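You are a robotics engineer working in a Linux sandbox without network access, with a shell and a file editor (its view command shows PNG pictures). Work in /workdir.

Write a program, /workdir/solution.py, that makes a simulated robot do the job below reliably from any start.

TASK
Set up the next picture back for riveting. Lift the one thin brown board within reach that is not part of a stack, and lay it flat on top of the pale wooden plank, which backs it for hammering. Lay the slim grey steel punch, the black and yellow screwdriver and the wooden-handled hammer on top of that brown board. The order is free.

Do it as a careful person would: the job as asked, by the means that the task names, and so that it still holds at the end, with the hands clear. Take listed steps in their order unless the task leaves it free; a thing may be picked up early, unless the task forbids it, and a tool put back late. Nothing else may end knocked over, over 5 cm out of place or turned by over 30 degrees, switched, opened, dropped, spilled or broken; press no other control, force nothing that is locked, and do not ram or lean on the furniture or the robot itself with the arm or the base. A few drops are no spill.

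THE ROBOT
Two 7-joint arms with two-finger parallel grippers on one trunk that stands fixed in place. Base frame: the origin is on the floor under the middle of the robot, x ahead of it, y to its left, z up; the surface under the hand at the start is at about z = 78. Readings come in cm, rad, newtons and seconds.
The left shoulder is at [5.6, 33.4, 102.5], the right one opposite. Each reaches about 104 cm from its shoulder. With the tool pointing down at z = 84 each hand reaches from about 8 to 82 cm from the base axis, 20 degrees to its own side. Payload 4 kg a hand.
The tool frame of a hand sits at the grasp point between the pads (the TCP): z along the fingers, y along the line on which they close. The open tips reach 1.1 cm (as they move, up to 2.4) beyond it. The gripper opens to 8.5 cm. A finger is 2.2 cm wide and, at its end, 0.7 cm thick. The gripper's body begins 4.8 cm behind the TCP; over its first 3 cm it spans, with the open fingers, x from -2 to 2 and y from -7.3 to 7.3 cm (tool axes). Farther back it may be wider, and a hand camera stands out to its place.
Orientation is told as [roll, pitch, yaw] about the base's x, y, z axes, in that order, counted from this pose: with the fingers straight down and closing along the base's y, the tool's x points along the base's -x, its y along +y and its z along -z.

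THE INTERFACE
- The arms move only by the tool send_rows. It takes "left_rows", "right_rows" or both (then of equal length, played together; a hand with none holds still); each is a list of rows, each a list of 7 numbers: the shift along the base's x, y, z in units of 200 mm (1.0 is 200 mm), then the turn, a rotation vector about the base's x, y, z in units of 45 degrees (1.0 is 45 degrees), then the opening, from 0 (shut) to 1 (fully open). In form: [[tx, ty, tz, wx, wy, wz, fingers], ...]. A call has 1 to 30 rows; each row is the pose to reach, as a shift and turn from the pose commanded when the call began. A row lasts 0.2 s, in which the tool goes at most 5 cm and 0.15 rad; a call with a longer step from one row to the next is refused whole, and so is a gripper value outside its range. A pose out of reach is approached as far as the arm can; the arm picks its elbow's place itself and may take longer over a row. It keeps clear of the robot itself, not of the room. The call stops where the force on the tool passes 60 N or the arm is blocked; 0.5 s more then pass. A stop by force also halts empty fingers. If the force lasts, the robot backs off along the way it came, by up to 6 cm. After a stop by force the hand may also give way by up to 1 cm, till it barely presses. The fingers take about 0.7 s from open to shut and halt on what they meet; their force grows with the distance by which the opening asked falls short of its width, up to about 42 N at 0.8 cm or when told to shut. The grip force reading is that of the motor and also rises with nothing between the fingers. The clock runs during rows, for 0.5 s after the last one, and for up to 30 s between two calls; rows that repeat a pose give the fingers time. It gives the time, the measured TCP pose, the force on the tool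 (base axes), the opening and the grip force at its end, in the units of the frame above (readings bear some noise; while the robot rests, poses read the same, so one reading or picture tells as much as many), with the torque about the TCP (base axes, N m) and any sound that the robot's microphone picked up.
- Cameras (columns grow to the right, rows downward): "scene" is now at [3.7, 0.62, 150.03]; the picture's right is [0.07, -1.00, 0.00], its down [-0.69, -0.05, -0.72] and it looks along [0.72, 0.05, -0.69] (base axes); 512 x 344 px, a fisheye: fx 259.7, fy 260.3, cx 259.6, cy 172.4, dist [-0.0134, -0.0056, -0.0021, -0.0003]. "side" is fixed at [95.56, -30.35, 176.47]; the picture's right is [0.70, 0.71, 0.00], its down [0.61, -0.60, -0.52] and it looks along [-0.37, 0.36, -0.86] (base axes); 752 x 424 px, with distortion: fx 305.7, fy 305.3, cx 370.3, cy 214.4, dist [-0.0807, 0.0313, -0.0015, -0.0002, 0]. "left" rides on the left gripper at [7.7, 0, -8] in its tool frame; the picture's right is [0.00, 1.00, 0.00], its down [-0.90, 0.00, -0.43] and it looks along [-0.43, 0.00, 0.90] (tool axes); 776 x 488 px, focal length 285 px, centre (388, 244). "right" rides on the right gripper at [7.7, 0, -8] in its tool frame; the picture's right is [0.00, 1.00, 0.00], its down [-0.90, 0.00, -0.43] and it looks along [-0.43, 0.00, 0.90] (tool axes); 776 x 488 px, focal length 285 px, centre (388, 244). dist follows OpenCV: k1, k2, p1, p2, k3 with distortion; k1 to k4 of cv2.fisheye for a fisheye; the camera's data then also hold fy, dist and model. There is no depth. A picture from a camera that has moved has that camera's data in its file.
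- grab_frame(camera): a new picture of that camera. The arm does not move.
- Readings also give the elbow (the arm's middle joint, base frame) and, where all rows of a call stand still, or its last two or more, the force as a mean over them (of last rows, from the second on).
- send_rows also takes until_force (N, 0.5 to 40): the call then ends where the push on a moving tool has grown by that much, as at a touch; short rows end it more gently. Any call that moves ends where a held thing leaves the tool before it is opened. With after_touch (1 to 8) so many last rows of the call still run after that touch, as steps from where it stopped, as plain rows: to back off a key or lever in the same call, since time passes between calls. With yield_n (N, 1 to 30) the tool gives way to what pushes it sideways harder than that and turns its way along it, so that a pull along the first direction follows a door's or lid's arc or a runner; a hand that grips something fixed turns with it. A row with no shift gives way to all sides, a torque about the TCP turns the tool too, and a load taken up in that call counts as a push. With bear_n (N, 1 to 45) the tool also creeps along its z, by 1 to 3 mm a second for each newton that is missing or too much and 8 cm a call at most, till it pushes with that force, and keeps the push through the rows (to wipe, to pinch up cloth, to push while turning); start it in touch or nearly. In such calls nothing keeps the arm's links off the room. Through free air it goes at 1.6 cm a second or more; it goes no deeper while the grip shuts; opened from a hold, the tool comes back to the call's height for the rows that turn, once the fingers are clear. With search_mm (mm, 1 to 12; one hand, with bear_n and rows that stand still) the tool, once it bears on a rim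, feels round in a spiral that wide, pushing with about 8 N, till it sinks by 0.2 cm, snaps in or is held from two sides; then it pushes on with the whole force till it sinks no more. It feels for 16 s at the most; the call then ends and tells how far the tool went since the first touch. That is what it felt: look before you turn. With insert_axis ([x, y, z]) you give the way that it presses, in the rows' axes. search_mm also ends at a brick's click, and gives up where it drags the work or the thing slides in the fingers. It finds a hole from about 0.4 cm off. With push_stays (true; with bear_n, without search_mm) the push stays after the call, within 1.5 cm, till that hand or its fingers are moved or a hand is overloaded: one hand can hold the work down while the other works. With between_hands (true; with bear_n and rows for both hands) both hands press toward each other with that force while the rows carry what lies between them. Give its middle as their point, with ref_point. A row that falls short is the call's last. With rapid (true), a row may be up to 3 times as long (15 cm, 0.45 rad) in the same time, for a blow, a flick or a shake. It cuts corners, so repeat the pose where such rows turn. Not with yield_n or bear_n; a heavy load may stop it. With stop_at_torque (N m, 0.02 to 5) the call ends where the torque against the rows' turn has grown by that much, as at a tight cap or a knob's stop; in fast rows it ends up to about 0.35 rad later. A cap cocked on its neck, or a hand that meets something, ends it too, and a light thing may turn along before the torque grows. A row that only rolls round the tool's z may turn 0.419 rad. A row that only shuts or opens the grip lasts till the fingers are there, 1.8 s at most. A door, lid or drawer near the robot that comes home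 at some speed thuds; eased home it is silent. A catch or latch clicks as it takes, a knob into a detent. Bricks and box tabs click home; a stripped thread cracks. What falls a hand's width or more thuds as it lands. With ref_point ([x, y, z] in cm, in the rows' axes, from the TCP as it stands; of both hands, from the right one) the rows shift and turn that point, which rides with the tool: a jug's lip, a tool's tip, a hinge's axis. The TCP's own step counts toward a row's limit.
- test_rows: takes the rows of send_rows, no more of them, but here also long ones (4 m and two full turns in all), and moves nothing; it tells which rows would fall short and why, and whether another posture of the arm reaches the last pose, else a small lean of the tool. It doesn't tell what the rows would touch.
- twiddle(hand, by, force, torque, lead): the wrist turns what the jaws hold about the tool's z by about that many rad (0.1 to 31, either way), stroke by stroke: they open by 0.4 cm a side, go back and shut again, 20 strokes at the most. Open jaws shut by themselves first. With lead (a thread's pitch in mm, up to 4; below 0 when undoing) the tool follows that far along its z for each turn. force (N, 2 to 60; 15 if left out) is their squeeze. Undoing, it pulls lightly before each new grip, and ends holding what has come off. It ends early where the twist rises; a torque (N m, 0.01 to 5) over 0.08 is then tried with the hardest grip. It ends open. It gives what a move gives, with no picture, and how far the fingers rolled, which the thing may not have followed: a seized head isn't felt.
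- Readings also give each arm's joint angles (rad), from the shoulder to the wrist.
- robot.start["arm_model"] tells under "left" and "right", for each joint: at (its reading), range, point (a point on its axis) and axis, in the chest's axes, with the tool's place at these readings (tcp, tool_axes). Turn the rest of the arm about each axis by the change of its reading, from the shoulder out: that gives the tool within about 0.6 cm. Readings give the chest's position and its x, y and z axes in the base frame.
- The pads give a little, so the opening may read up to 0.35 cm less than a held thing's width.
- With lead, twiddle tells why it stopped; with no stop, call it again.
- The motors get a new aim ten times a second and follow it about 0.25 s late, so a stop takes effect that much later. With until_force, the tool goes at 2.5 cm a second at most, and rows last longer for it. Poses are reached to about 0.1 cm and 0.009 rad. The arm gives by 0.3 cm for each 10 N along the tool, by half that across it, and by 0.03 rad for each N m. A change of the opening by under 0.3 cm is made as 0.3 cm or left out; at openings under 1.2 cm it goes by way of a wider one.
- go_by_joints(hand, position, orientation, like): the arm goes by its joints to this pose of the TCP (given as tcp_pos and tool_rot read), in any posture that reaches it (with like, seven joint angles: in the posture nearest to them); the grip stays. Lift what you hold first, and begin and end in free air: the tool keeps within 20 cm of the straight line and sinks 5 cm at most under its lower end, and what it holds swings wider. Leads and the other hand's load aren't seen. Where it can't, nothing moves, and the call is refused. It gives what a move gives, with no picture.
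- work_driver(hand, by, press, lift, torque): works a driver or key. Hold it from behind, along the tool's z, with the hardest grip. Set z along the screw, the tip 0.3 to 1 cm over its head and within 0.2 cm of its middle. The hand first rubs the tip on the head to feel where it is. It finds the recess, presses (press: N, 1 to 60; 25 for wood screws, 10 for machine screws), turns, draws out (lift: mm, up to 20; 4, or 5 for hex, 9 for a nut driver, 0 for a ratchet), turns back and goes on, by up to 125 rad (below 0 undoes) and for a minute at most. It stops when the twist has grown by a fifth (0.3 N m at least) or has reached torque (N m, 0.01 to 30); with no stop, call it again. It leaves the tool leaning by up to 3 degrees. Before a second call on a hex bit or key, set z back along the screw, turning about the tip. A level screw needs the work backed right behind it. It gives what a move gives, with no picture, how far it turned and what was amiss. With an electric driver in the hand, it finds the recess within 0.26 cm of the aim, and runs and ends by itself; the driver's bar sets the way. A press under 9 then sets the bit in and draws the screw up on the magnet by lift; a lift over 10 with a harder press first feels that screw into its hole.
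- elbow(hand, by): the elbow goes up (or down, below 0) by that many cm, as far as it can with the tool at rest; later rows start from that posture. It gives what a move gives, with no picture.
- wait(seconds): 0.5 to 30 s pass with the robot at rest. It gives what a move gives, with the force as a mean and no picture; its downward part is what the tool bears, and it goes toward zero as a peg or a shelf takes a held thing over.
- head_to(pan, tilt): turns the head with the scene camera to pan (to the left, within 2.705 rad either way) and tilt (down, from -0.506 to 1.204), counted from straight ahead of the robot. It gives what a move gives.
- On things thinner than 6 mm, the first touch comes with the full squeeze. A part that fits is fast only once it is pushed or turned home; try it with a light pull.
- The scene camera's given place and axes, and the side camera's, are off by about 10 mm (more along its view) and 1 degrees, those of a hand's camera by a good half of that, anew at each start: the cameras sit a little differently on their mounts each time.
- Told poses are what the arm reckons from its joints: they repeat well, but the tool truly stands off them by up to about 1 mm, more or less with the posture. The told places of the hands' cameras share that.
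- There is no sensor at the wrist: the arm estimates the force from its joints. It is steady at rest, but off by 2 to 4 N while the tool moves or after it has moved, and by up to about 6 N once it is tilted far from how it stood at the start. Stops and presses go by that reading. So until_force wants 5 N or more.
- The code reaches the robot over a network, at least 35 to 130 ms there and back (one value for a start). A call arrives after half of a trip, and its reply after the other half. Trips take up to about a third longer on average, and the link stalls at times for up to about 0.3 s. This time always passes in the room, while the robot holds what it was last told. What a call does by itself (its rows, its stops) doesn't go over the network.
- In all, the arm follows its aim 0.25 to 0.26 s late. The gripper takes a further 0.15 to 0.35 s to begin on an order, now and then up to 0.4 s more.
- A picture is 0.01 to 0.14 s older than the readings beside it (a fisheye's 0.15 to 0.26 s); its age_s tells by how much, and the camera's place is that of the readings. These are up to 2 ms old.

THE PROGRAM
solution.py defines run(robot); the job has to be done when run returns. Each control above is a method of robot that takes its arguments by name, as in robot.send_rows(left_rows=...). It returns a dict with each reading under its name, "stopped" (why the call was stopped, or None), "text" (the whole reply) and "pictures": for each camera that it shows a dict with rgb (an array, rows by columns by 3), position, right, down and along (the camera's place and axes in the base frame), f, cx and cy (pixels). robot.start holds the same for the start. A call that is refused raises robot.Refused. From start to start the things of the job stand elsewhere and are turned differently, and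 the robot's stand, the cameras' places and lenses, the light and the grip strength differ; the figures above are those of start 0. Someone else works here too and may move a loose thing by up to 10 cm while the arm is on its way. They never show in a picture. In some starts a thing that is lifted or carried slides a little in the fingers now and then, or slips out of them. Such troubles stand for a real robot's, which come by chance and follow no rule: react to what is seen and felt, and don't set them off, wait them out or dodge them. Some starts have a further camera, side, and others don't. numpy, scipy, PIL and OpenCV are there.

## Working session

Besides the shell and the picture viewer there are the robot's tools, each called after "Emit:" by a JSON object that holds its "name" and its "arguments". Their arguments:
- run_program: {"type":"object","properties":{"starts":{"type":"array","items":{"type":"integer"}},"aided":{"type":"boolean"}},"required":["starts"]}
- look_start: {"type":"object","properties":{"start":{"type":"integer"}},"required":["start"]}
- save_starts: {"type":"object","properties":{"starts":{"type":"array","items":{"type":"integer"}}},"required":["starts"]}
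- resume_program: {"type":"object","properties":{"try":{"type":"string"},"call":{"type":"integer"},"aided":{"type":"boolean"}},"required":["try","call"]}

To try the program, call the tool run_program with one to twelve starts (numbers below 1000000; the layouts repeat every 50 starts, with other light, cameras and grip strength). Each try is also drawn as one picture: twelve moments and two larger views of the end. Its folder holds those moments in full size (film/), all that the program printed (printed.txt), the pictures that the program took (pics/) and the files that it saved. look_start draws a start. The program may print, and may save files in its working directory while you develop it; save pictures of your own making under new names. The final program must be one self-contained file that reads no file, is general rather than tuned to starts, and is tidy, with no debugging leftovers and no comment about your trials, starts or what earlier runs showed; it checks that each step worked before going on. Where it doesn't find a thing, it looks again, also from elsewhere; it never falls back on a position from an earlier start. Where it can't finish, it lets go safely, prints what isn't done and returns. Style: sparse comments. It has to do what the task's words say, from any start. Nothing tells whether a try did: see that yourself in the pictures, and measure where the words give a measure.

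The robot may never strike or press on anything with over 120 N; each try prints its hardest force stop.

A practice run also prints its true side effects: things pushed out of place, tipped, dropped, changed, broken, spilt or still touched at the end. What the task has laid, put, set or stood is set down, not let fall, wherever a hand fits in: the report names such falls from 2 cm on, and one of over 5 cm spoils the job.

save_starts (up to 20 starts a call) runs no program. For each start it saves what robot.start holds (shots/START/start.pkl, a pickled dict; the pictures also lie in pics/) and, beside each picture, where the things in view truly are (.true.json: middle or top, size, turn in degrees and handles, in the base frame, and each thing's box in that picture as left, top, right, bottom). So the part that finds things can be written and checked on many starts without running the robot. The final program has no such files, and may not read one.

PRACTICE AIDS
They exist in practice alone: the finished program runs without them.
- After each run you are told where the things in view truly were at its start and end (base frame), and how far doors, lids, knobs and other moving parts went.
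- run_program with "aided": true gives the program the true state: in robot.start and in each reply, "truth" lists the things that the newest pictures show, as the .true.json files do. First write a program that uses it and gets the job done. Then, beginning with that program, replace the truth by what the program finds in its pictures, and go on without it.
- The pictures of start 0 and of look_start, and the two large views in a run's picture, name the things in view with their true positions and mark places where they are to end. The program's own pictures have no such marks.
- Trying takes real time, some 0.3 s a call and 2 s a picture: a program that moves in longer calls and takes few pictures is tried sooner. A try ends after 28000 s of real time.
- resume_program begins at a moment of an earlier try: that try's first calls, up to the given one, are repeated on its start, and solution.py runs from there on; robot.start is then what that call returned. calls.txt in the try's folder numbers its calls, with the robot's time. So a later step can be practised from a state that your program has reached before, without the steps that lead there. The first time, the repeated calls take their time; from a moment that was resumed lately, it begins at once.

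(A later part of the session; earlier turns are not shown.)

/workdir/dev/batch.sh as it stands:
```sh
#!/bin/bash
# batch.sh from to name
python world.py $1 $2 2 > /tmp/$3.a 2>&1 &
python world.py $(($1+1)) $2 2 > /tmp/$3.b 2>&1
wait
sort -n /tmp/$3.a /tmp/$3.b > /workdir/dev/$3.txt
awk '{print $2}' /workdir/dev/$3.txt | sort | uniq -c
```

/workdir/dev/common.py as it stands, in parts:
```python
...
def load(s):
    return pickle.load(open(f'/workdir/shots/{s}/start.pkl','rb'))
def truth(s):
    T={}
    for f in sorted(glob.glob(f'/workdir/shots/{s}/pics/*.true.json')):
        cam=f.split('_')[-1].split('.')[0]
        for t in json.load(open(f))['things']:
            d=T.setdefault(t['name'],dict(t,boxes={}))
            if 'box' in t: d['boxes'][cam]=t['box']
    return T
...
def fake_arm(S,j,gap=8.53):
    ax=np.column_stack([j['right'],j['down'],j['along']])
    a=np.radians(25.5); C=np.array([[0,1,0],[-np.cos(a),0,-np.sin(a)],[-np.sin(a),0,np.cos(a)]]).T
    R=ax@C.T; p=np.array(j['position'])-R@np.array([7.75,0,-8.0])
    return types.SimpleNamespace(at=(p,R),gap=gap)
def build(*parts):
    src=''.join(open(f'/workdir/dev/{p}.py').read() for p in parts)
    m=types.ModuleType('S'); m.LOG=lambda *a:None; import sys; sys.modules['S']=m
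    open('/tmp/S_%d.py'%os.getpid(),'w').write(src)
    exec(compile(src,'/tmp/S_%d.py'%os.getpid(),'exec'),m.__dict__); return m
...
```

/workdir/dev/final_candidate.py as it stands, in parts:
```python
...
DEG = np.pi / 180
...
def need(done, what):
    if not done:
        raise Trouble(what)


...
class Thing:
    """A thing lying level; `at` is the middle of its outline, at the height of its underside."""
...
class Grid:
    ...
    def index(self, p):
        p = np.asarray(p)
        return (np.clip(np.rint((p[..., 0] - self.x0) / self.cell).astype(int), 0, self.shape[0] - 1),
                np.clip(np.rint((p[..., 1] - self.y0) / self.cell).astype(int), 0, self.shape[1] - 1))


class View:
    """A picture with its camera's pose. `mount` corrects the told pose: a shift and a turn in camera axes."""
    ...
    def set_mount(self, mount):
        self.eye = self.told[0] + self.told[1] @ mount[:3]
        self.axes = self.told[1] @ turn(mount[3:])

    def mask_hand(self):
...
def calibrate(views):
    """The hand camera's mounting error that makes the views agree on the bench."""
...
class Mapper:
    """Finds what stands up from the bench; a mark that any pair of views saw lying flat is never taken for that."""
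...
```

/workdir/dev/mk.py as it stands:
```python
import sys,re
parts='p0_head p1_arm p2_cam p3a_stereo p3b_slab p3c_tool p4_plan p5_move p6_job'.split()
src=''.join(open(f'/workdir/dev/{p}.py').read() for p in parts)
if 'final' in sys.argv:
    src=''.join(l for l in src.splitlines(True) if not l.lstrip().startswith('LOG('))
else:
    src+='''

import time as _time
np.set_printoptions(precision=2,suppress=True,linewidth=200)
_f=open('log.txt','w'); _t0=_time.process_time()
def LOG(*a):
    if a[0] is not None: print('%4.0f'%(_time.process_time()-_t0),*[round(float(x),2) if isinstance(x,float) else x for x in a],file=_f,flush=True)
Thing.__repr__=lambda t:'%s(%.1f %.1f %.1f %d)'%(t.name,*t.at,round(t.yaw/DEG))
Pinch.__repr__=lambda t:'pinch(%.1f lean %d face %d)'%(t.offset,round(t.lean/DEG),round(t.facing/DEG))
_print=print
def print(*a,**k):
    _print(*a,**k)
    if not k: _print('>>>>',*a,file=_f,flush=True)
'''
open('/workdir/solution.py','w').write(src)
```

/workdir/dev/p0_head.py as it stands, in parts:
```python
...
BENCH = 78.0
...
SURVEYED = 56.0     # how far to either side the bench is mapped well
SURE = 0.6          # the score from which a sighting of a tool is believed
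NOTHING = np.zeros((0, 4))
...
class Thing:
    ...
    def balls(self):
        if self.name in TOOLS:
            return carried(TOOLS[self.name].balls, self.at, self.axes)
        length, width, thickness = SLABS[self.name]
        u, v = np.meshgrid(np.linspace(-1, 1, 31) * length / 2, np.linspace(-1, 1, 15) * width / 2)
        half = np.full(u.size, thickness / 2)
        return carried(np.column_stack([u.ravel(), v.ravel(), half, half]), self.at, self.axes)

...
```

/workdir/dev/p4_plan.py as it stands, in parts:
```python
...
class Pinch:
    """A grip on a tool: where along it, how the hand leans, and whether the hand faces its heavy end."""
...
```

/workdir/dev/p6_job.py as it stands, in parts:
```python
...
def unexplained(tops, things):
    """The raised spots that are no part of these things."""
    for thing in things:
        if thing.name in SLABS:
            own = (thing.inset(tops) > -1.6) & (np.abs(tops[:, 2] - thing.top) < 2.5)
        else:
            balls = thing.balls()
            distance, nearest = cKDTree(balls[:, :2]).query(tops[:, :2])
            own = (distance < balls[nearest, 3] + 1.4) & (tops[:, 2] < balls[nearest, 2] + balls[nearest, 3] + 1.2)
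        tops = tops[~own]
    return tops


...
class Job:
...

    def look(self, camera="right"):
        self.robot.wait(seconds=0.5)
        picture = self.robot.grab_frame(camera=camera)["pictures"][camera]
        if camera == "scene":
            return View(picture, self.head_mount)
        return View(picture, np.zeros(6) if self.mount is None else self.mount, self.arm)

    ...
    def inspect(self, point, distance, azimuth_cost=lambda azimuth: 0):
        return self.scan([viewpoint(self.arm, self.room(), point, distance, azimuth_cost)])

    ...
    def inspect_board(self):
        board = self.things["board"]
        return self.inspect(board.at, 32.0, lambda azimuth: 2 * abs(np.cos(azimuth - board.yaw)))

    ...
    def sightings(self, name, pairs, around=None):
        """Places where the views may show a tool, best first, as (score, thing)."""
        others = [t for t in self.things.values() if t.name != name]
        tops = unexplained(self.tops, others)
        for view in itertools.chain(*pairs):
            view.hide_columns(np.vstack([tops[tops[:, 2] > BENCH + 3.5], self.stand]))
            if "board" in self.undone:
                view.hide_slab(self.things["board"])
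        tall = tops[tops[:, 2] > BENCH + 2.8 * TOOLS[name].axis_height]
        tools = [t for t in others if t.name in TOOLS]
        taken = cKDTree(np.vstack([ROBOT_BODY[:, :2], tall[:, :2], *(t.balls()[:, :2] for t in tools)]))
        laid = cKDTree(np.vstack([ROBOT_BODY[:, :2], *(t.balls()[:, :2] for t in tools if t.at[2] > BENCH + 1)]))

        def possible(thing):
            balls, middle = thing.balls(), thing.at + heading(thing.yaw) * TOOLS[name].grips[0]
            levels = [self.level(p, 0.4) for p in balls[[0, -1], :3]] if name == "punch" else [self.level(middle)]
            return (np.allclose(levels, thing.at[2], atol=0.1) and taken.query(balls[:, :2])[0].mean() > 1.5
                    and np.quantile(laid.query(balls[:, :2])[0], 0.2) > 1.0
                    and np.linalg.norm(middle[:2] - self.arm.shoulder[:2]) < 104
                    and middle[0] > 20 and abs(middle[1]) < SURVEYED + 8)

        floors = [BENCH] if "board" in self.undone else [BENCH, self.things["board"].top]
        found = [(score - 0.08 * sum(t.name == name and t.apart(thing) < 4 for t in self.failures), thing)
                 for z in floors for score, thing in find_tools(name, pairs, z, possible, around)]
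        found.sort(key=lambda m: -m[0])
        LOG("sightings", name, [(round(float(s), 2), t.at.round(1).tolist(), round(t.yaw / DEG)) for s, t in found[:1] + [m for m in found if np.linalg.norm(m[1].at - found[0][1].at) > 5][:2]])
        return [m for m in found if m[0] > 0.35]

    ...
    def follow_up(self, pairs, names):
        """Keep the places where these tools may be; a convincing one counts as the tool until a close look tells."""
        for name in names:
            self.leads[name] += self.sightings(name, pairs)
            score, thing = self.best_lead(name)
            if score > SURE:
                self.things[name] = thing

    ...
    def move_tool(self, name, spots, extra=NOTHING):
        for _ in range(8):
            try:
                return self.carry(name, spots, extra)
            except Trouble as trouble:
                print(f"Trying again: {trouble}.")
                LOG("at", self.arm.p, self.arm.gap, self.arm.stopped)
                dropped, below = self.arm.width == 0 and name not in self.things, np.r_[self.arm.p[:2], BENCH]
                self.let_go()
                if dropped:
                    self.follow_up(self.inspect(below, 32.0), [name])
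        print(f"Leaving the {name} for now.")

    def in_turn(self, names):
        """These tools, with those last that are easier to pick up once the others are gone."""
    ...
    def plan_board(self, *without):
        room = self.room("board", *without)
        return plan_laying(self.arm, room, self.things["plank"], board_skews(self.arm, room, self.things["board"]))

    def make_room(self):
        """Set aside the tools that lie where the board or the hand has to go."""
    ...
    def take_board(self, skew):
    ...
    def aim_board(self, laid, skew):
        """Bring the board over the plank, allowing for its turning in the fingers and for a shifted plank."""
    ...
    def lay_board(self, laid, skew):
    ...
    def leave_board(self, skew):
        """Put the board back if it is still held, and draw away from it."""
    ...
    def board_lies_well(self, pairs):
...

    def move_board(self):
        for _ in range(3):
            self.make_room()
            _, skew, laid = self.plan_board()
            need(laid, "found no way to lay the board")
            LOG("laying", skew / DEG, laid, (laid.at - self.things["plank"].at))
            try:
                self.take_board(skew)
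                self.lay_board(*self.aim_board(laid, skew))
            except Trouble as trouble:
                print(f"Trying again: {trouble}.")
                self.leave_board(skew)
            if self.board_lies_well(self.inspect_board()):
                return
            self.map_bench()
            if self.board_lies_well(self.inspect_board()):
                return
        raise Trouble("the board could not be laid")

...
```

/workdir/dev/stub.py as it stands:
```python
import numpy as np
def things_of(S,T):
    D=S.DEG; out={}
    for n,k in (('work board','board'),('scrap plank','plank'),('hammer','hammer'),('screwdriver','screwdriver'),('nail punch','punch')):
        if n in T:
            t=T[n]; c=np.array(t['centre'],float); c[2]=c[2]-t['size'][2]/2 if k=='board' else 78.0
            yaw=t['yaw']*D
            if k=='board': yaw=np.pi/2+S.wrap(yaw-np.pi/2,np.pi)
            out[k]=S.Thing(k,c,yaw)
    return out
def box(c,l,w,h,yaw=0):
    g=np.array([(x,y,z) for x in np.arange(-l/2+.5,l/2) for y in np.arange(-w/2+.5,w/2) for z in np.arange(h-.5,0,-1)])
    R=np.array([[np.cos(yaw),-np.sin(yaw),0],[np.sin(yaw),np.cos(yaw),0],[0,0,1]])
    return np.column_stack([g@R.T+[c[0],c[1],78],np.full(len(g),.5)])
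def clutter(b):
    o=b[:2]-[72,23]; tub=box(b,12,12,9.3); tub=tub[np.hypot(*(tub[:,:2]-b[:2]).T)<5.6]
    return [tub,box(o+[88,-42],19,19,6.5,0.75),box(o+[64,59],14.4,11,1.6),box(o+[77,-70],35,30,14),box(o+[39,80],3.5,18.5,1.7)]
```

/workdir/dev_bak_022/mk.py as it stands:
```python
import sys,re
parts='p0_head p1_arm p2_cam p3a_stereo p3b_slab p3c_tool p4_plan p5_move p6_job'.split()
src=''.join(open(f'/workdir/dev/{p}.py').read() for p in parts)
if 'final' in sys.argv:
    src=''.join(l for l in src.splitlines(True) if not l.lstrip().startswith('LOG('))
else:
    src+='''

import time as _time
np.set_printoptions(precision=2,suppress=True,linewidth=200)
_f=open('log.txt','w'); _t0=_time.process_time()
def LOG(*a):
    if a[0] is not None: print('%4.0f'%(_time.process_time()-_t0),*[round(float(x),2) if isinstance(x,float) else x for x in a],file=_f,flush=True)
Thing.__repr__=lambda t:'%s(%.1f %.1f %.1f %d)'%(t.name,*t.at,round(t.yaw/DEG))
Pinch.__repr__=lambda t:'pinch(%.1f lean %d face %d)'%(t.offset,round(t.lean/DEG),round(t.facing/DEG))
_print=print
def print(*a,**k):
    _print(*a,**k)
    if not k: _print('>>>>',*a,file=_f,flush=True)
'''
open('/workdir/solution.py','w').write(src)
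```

```bash
cd /workdir/dev; cat > remap.py <<'E'
from common import *
import sys,stub
S=build('p0_head','p1_arm','p2_cam','p3a_stereo','p3b_slab','p3c_tool','p4_plan','p5_move','p6_job'); D=S.DEG
S.Thing.__repr__=lambda t:'%s(%.1f %.1f %.1f %d)'%(t.name,*t.at,round(t.yaw/D))
S.Pinch.__repr__=lambda t:'pinch(%.1f lean %d face %d)'%(t.offset,round(t.lean/D),round(t.facing/D))
def pairs_of(run,upto=10**6):
    fs=sorted((f for f in glob.glob(f'/workdir/runs/{run}/pics/*_right.png') if 0<int(os.path.basename(f).split('_')[0])<=upto),key=lambda f:int(os.path.basename(f).split('_')[0]))
    V=[S.View(j,np.zeros(6),fake_arm(S,j)) for j in map(pic,fs)]
    for v,f in zip(V,fs): v.name=os.path.basename(f)
    P=[];i=0
    while i<len(V)-1:
        a,b=V[i:i+2]
        if abs(np.linalg.norm(a.eye-b.eye)-7)<0.3 and np.abs(a.axes-b.axes).max()<0.03: P.append((a,b)); i+=2
        else: i+=1
    m=S.calibrate([a for a,_ in P[:9]])
    for v in V: v.set_mount(m); v.mask_hand()
    return P
if __name__=='__main__':
    run=sys.argv[1]; P=pairs_of(run,int(sys.argv[2])); s=int(run.split('start')[1])%50; T=stub.things_of(S,truth(s))
    M=S.Mapper(); t=T[sys.argv[3]]
    tops=[M.tops(P[:9])]+[M.tops([p]) for p in P[9:]]
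    pickle.dump(tops,open('/tmp/tops.pkl','wb'))
    for n,x in zip(['survey']+[p[0].name for p in P[9:]],tops):
        u=S.unexplained(x,[t]); near=u[np.linalg.norm(u[:,:2]-t.at[:2],axis=1)<18]
        print(n,len(x),near.round(1).tolist())
E
python remap.py 033_start100 250 screwdriver
```

```text
survey 1750 [[81.0, 1.0, 87.9], [80.0, -0.0, 87.5], [81.0, 0.0, 87.5], [81.0, 1.0, 87.6], [82.0, 0.0, 87.5], [82.0, 1.0, 87.5], [96.0, -9.0, 80.4], [96.0, -8.0, 80.5], [96.0, -7.0, 80.4], [97.0, -6.0, 80.3], [97.0, -5.0, 80.4], [97.0, -4.0, 80.5], [97.0, -3.0, 81.0], [98.0, -3.0, 80.8], [98.0, -2.0, 80.9]]
080_right.png 185 [[80.0, 0.0, 87.4]]
104_right.png 99 []
111_right.png 84 []
133_right.png 89 []
140_right.png 76 []
193_right.png 41 []
200_right.png 46 []
207_right.png 48 []
215_right.png 44 []
222_right.png 42 []
230_right.png 47 []
237_right.png 79 []
245_right.png 75 []
```

View /workdir/runs/033_start110/film.png

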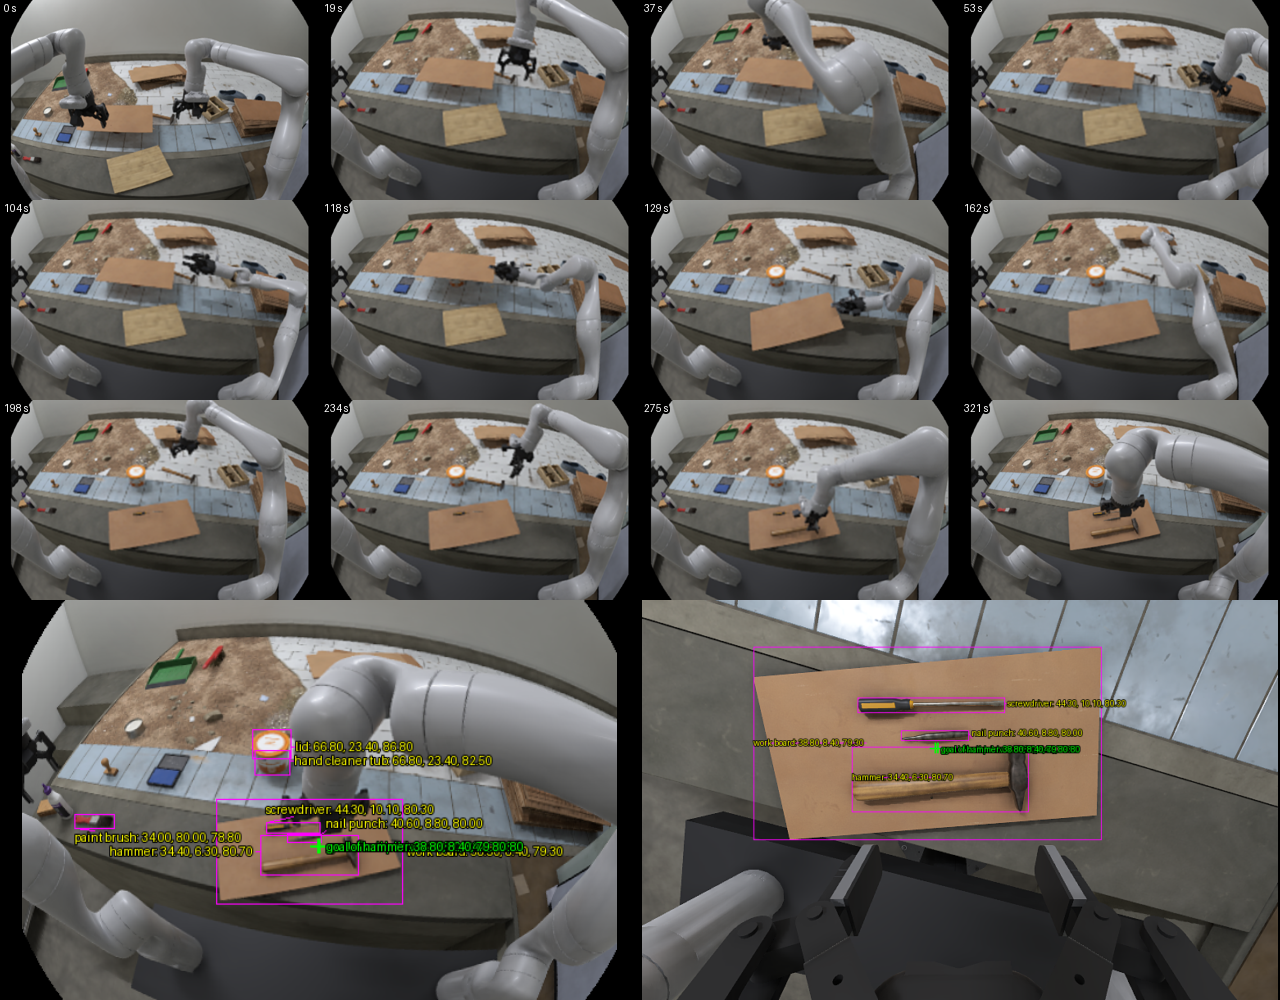

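```bash
cd /workdir/runs/033_start110; ls pics | grep png | tr '\n' ' '; echo; awk '{printf "%s:%s:%s ", $1,$2,substr($4,1,4)}' calls.txt | cut -c1000-3300; cd /workdir/dev; python world.py -v 10 2>&1 | cut -c1-200 | tail -22
```

```text
000_left.png 000_right.png 000_scene.png 000_side.png 010_right.png 013_right.png 017_right.png 020_right.png 024_right.png 027_right.png 031_right.png 034_right.png 040_right.png 044_right.png 047_right.png 051_right.png 057_right.png 060_right.png 064_right.png 067_right.png 071_right.png 074_right.png 080_scene.png 083_scene.png 090_scene.png 092_right.png 106_right.png 109_right.png 113_right.png 116_right.png 123_right.png 144_right.png 147_right.png 154_right.png 169_right.png 172_right.png 175_right.png 179_right.png 183_right.png 201_right.png 204_right.png 208_right.png 228_right.png 231_right.png 
ab 78:123.0:wait 79:123.0:grab 80:124.0:send 81:125.7:send 82:127.3:send 83:129.2:send 84:131.7:send 85:134.3:send 86:135.6:send 87:138.6:send 88:140.8:go_b 89:141.6:send 90:142.7:wait 91:142.7:grab 92:143.7:send 93:144.7:wait 94:144.8:grab 95:151.5:send 96:152.5:wait 97:152.7:grab 98:154.1:send 99:155.1:wait 100:155.2:grab 101:159.3:send 102:161.6:go_b 103:163.1:send 104:164.4:send 105:165.5:wait 106:165.6:grab 107:166.5:send 108:168.5:send 109:171.6:send 110:172.8:send 111:174.9:send 112:176.6:send 113:178.1:send 114:184.0:send 115:186.3:send 116:188.6:send 117:190.2:send 118:191.3:send 119:192.7:send 120:198.3:send 121:200.8:go_b 122:201.5:send 123:202.6:wait 124:202.6:grab 125:203.8:send 126:204.8:wait 127:204.9:grab 128:209.6:send 129:211.1:go_b 130:211.9:send 131:213.4:send 132:214.4:wait 133:214.5:grab 134:215.3:send 135:217.4:send 136:220.5:send 137:221.6:send 138:223.8:send 139:224.9:send 140:226.8:send 141:228.4:send 142:230.0:send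 143:230.7:send 144:232.4:send 145:233.6:wait 146:233.7:grab 147:234.6:send 148:235.8:wait 149:235.8:grab 150:242.6:send 151:243.7:wait 152:243.7:grab 153:245.6:send 154:246.7:wait 155:246.7:grab 156:250.9:send 157:252.2:send 158:253.3:wait 159:253.3:grab 160:254.1:send 161:256.1:send 162:259.3:send 163:261.0:send 164:263.0:send 165:264.1:send 166:265.4:send 167:268.0:send 168:270.5:send 169:272.1:send 170:274.0:send 171:275.2:send 172:276.7:send 173:280.0:send 174:281.0:wait 175:281.1:grab 176:282.0:send 177:283.1:wait 178:283.1:grab 179:287.3:send 180:288.4:send 181:289.5:wait 182:289.5:grab 183:290.4:send 184:292.1:send 185:294.9:send 186:295.6:send 187:297.4:send 188:298.6:send 189:299.7:send 190:303.1:send 191:305.6:send 192:307.1:send 193:308.7:send 194:309.9:send 195:311.3:send 196:314.7:send 197:316.6:go_b 198:317.4:send 199:318.4:wait 200:318.5:grab 201:319.8:send 202:320.8:wait 203:320.9:grab 
holds hammer 2.0 None None
travel True 4.7 3.0 [37.01 -0.48 87.17] [0. 0. 0.] [0. 0. 0. 0. 0. 0. 0.] None
touch [37.01 -0.48 82.3 ] None None
down 5.689893001203927e-15 None
holds hammer 2.0 None None
travel True 10.8 5.0 [ 55.47 -40.25  93.23] [0. 0. 0.] [0. 0. 0. 0. 0. 0. 0.] None
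plan punch(57.2 -33.2 78.0 77) (pinch(-0.8 lean 0 face 0), 0, 4.7, punch(40.6 8.6 79.5 111))
travel True 9.9 5.0 [ 57.02 -33.98  92.45] [0. 0. 0.] [0. 0. 0. 0. 0. 0. 0.] None
low 0.7 0.0
touch [ 57.02 -33.98  80.26] None touch
rise 0.24230769230769908
holds punch 0.9 None None
holds punch 0.9 None None
holds punch 0.9 None None
travel True 4.0 3.0 [40.87  7.9  86.95] [0. 0. 0.] [0. 0. 0. 0. 0. 0. 0.] None
touch [40.87  7.9  82.19] None None
down 5.689893001203927e-15 None
holds punch 0.9 None None
travel True 11.7 5.0 [ 31.58   9.66 101.44] [0. 0. 0.] [0. 0. 0. 0. 0. 0. 0.] None
laid [0. 0. 0.] 0.0 1.0 0.0
{'board': board(67.0 23.0 87.2 90), 'plank': plank(38.9 8.0 78.0 111), 'hammer': hammer(76.9 -2.0 78.0 72), 'screwdriver': screwdriver(90.5 -17.7 78.0 103), 'punch': punch(57.2 -33.2 78.0 77)}
10 ok off0 yaw111 aside0 short0 s:l52 k34 h:l24 k0 p:l0 k0 worst 0.5 ('rload', 'board', 'put hammer', [37.0, -0.0, 82.0]) 7s 
```

```bash
cd /workdir/dev; python - <<'E'
s=open('p6_job.py').read()
def sub(a,b):
    global s
    assert s.count(a)==1,a
    s=s.replace(a,b)
sub('''(tops[:, 2] < balls[nearest, 2] + balls[nearest, 3] + 1.2)''','''(tops[:, 2] < thing.at[2] + LOW)''')
sub('''np.vstack([tops[tops[:, 2] > BENCH + 3.5], self.stand])''','''np.vstack([tops[tops[:, 2] > BENCH + LOW], self.stand])''')
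sub('''    def look(self, camera="right"):''','''    def forget_around(self, thing):
        """Drop the low spots near a thing from the map, for the next close look to tell afresh."""
        far = np.linalg.norm(self.tops[:, :2] - thing.at[:2], axis=1) > 14
        self.tops = self.tops[far | (self.tops[:, 2] > BENCH + LOW)]

    def look(self, camera="right"):''')
sub('''                if dropped:
                    self.follow_up(self.inspect(below, 32.0), [name])
''','''                if dropped:
                    self.follow_up(self.inspect(below, 32.0), [name])
                elif name in self.things:
                    self.forget_around(self.things[name])
''')
open('p6_job.py','w').write(s)
s=open('p0_head.py').read()
sub('''SURE = 0.6 ''','''LOW = 3.5           # the height up to which a raised spot may be part of a tool
SURE = 0.6 ''')
open('p0_head.py','w').write(s)
E
cat > t1.py <<'E'
from remap import *
tops=pickle.load(open('/tmp/tops.pkl','rb')); T=stub.things_of(S,truth(0)); t=T['screwdriver']
u=S.unexplained(np.vstack(tops),[t]); print(u[(np.linalg.norm(u[:,:2]-t.at[:2],axis=1)<16)])
E
python t1.py
```

```text
[]
```

```bash
cd /workdir/dev; python - <<'E'
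s=open('p6_job.py').read()
a=s.index('    def move_board(self):'); b=s.index('            if self.board_lies_well(self.inspect_board()):',a)
s=s[:a]+'''    def carry_board(self):
        self.make_room()
        _, skew, laid = self.plan_board()
        need(laid, "found no way to lay the board")
        LOG("laying", skew / DEG, laid, (laid.at - self.things["plank"].at))
        try:
            self.take_board(skew)
            self.lay_board(*self.aim_board(laid, skew))
        except Trouble:
            self.leave_board(skew)
            raise

    def move_board(self):
        for _ in range(3):
            try:
                self.carry_board()
            except Trouble as trouble:
                print(f"Trying again: {trouble}.")
'''+s[b:]
open('p6_job.py','w').write(s)
E
python mk.py final; python lint.py; timeout 560 ./batch.sh 0 50 r2; grep -v ' ok ' r2.txt
```

```text
1571 lines; long: []
unused attrs set()
blank-line faults []
     50 ok
```

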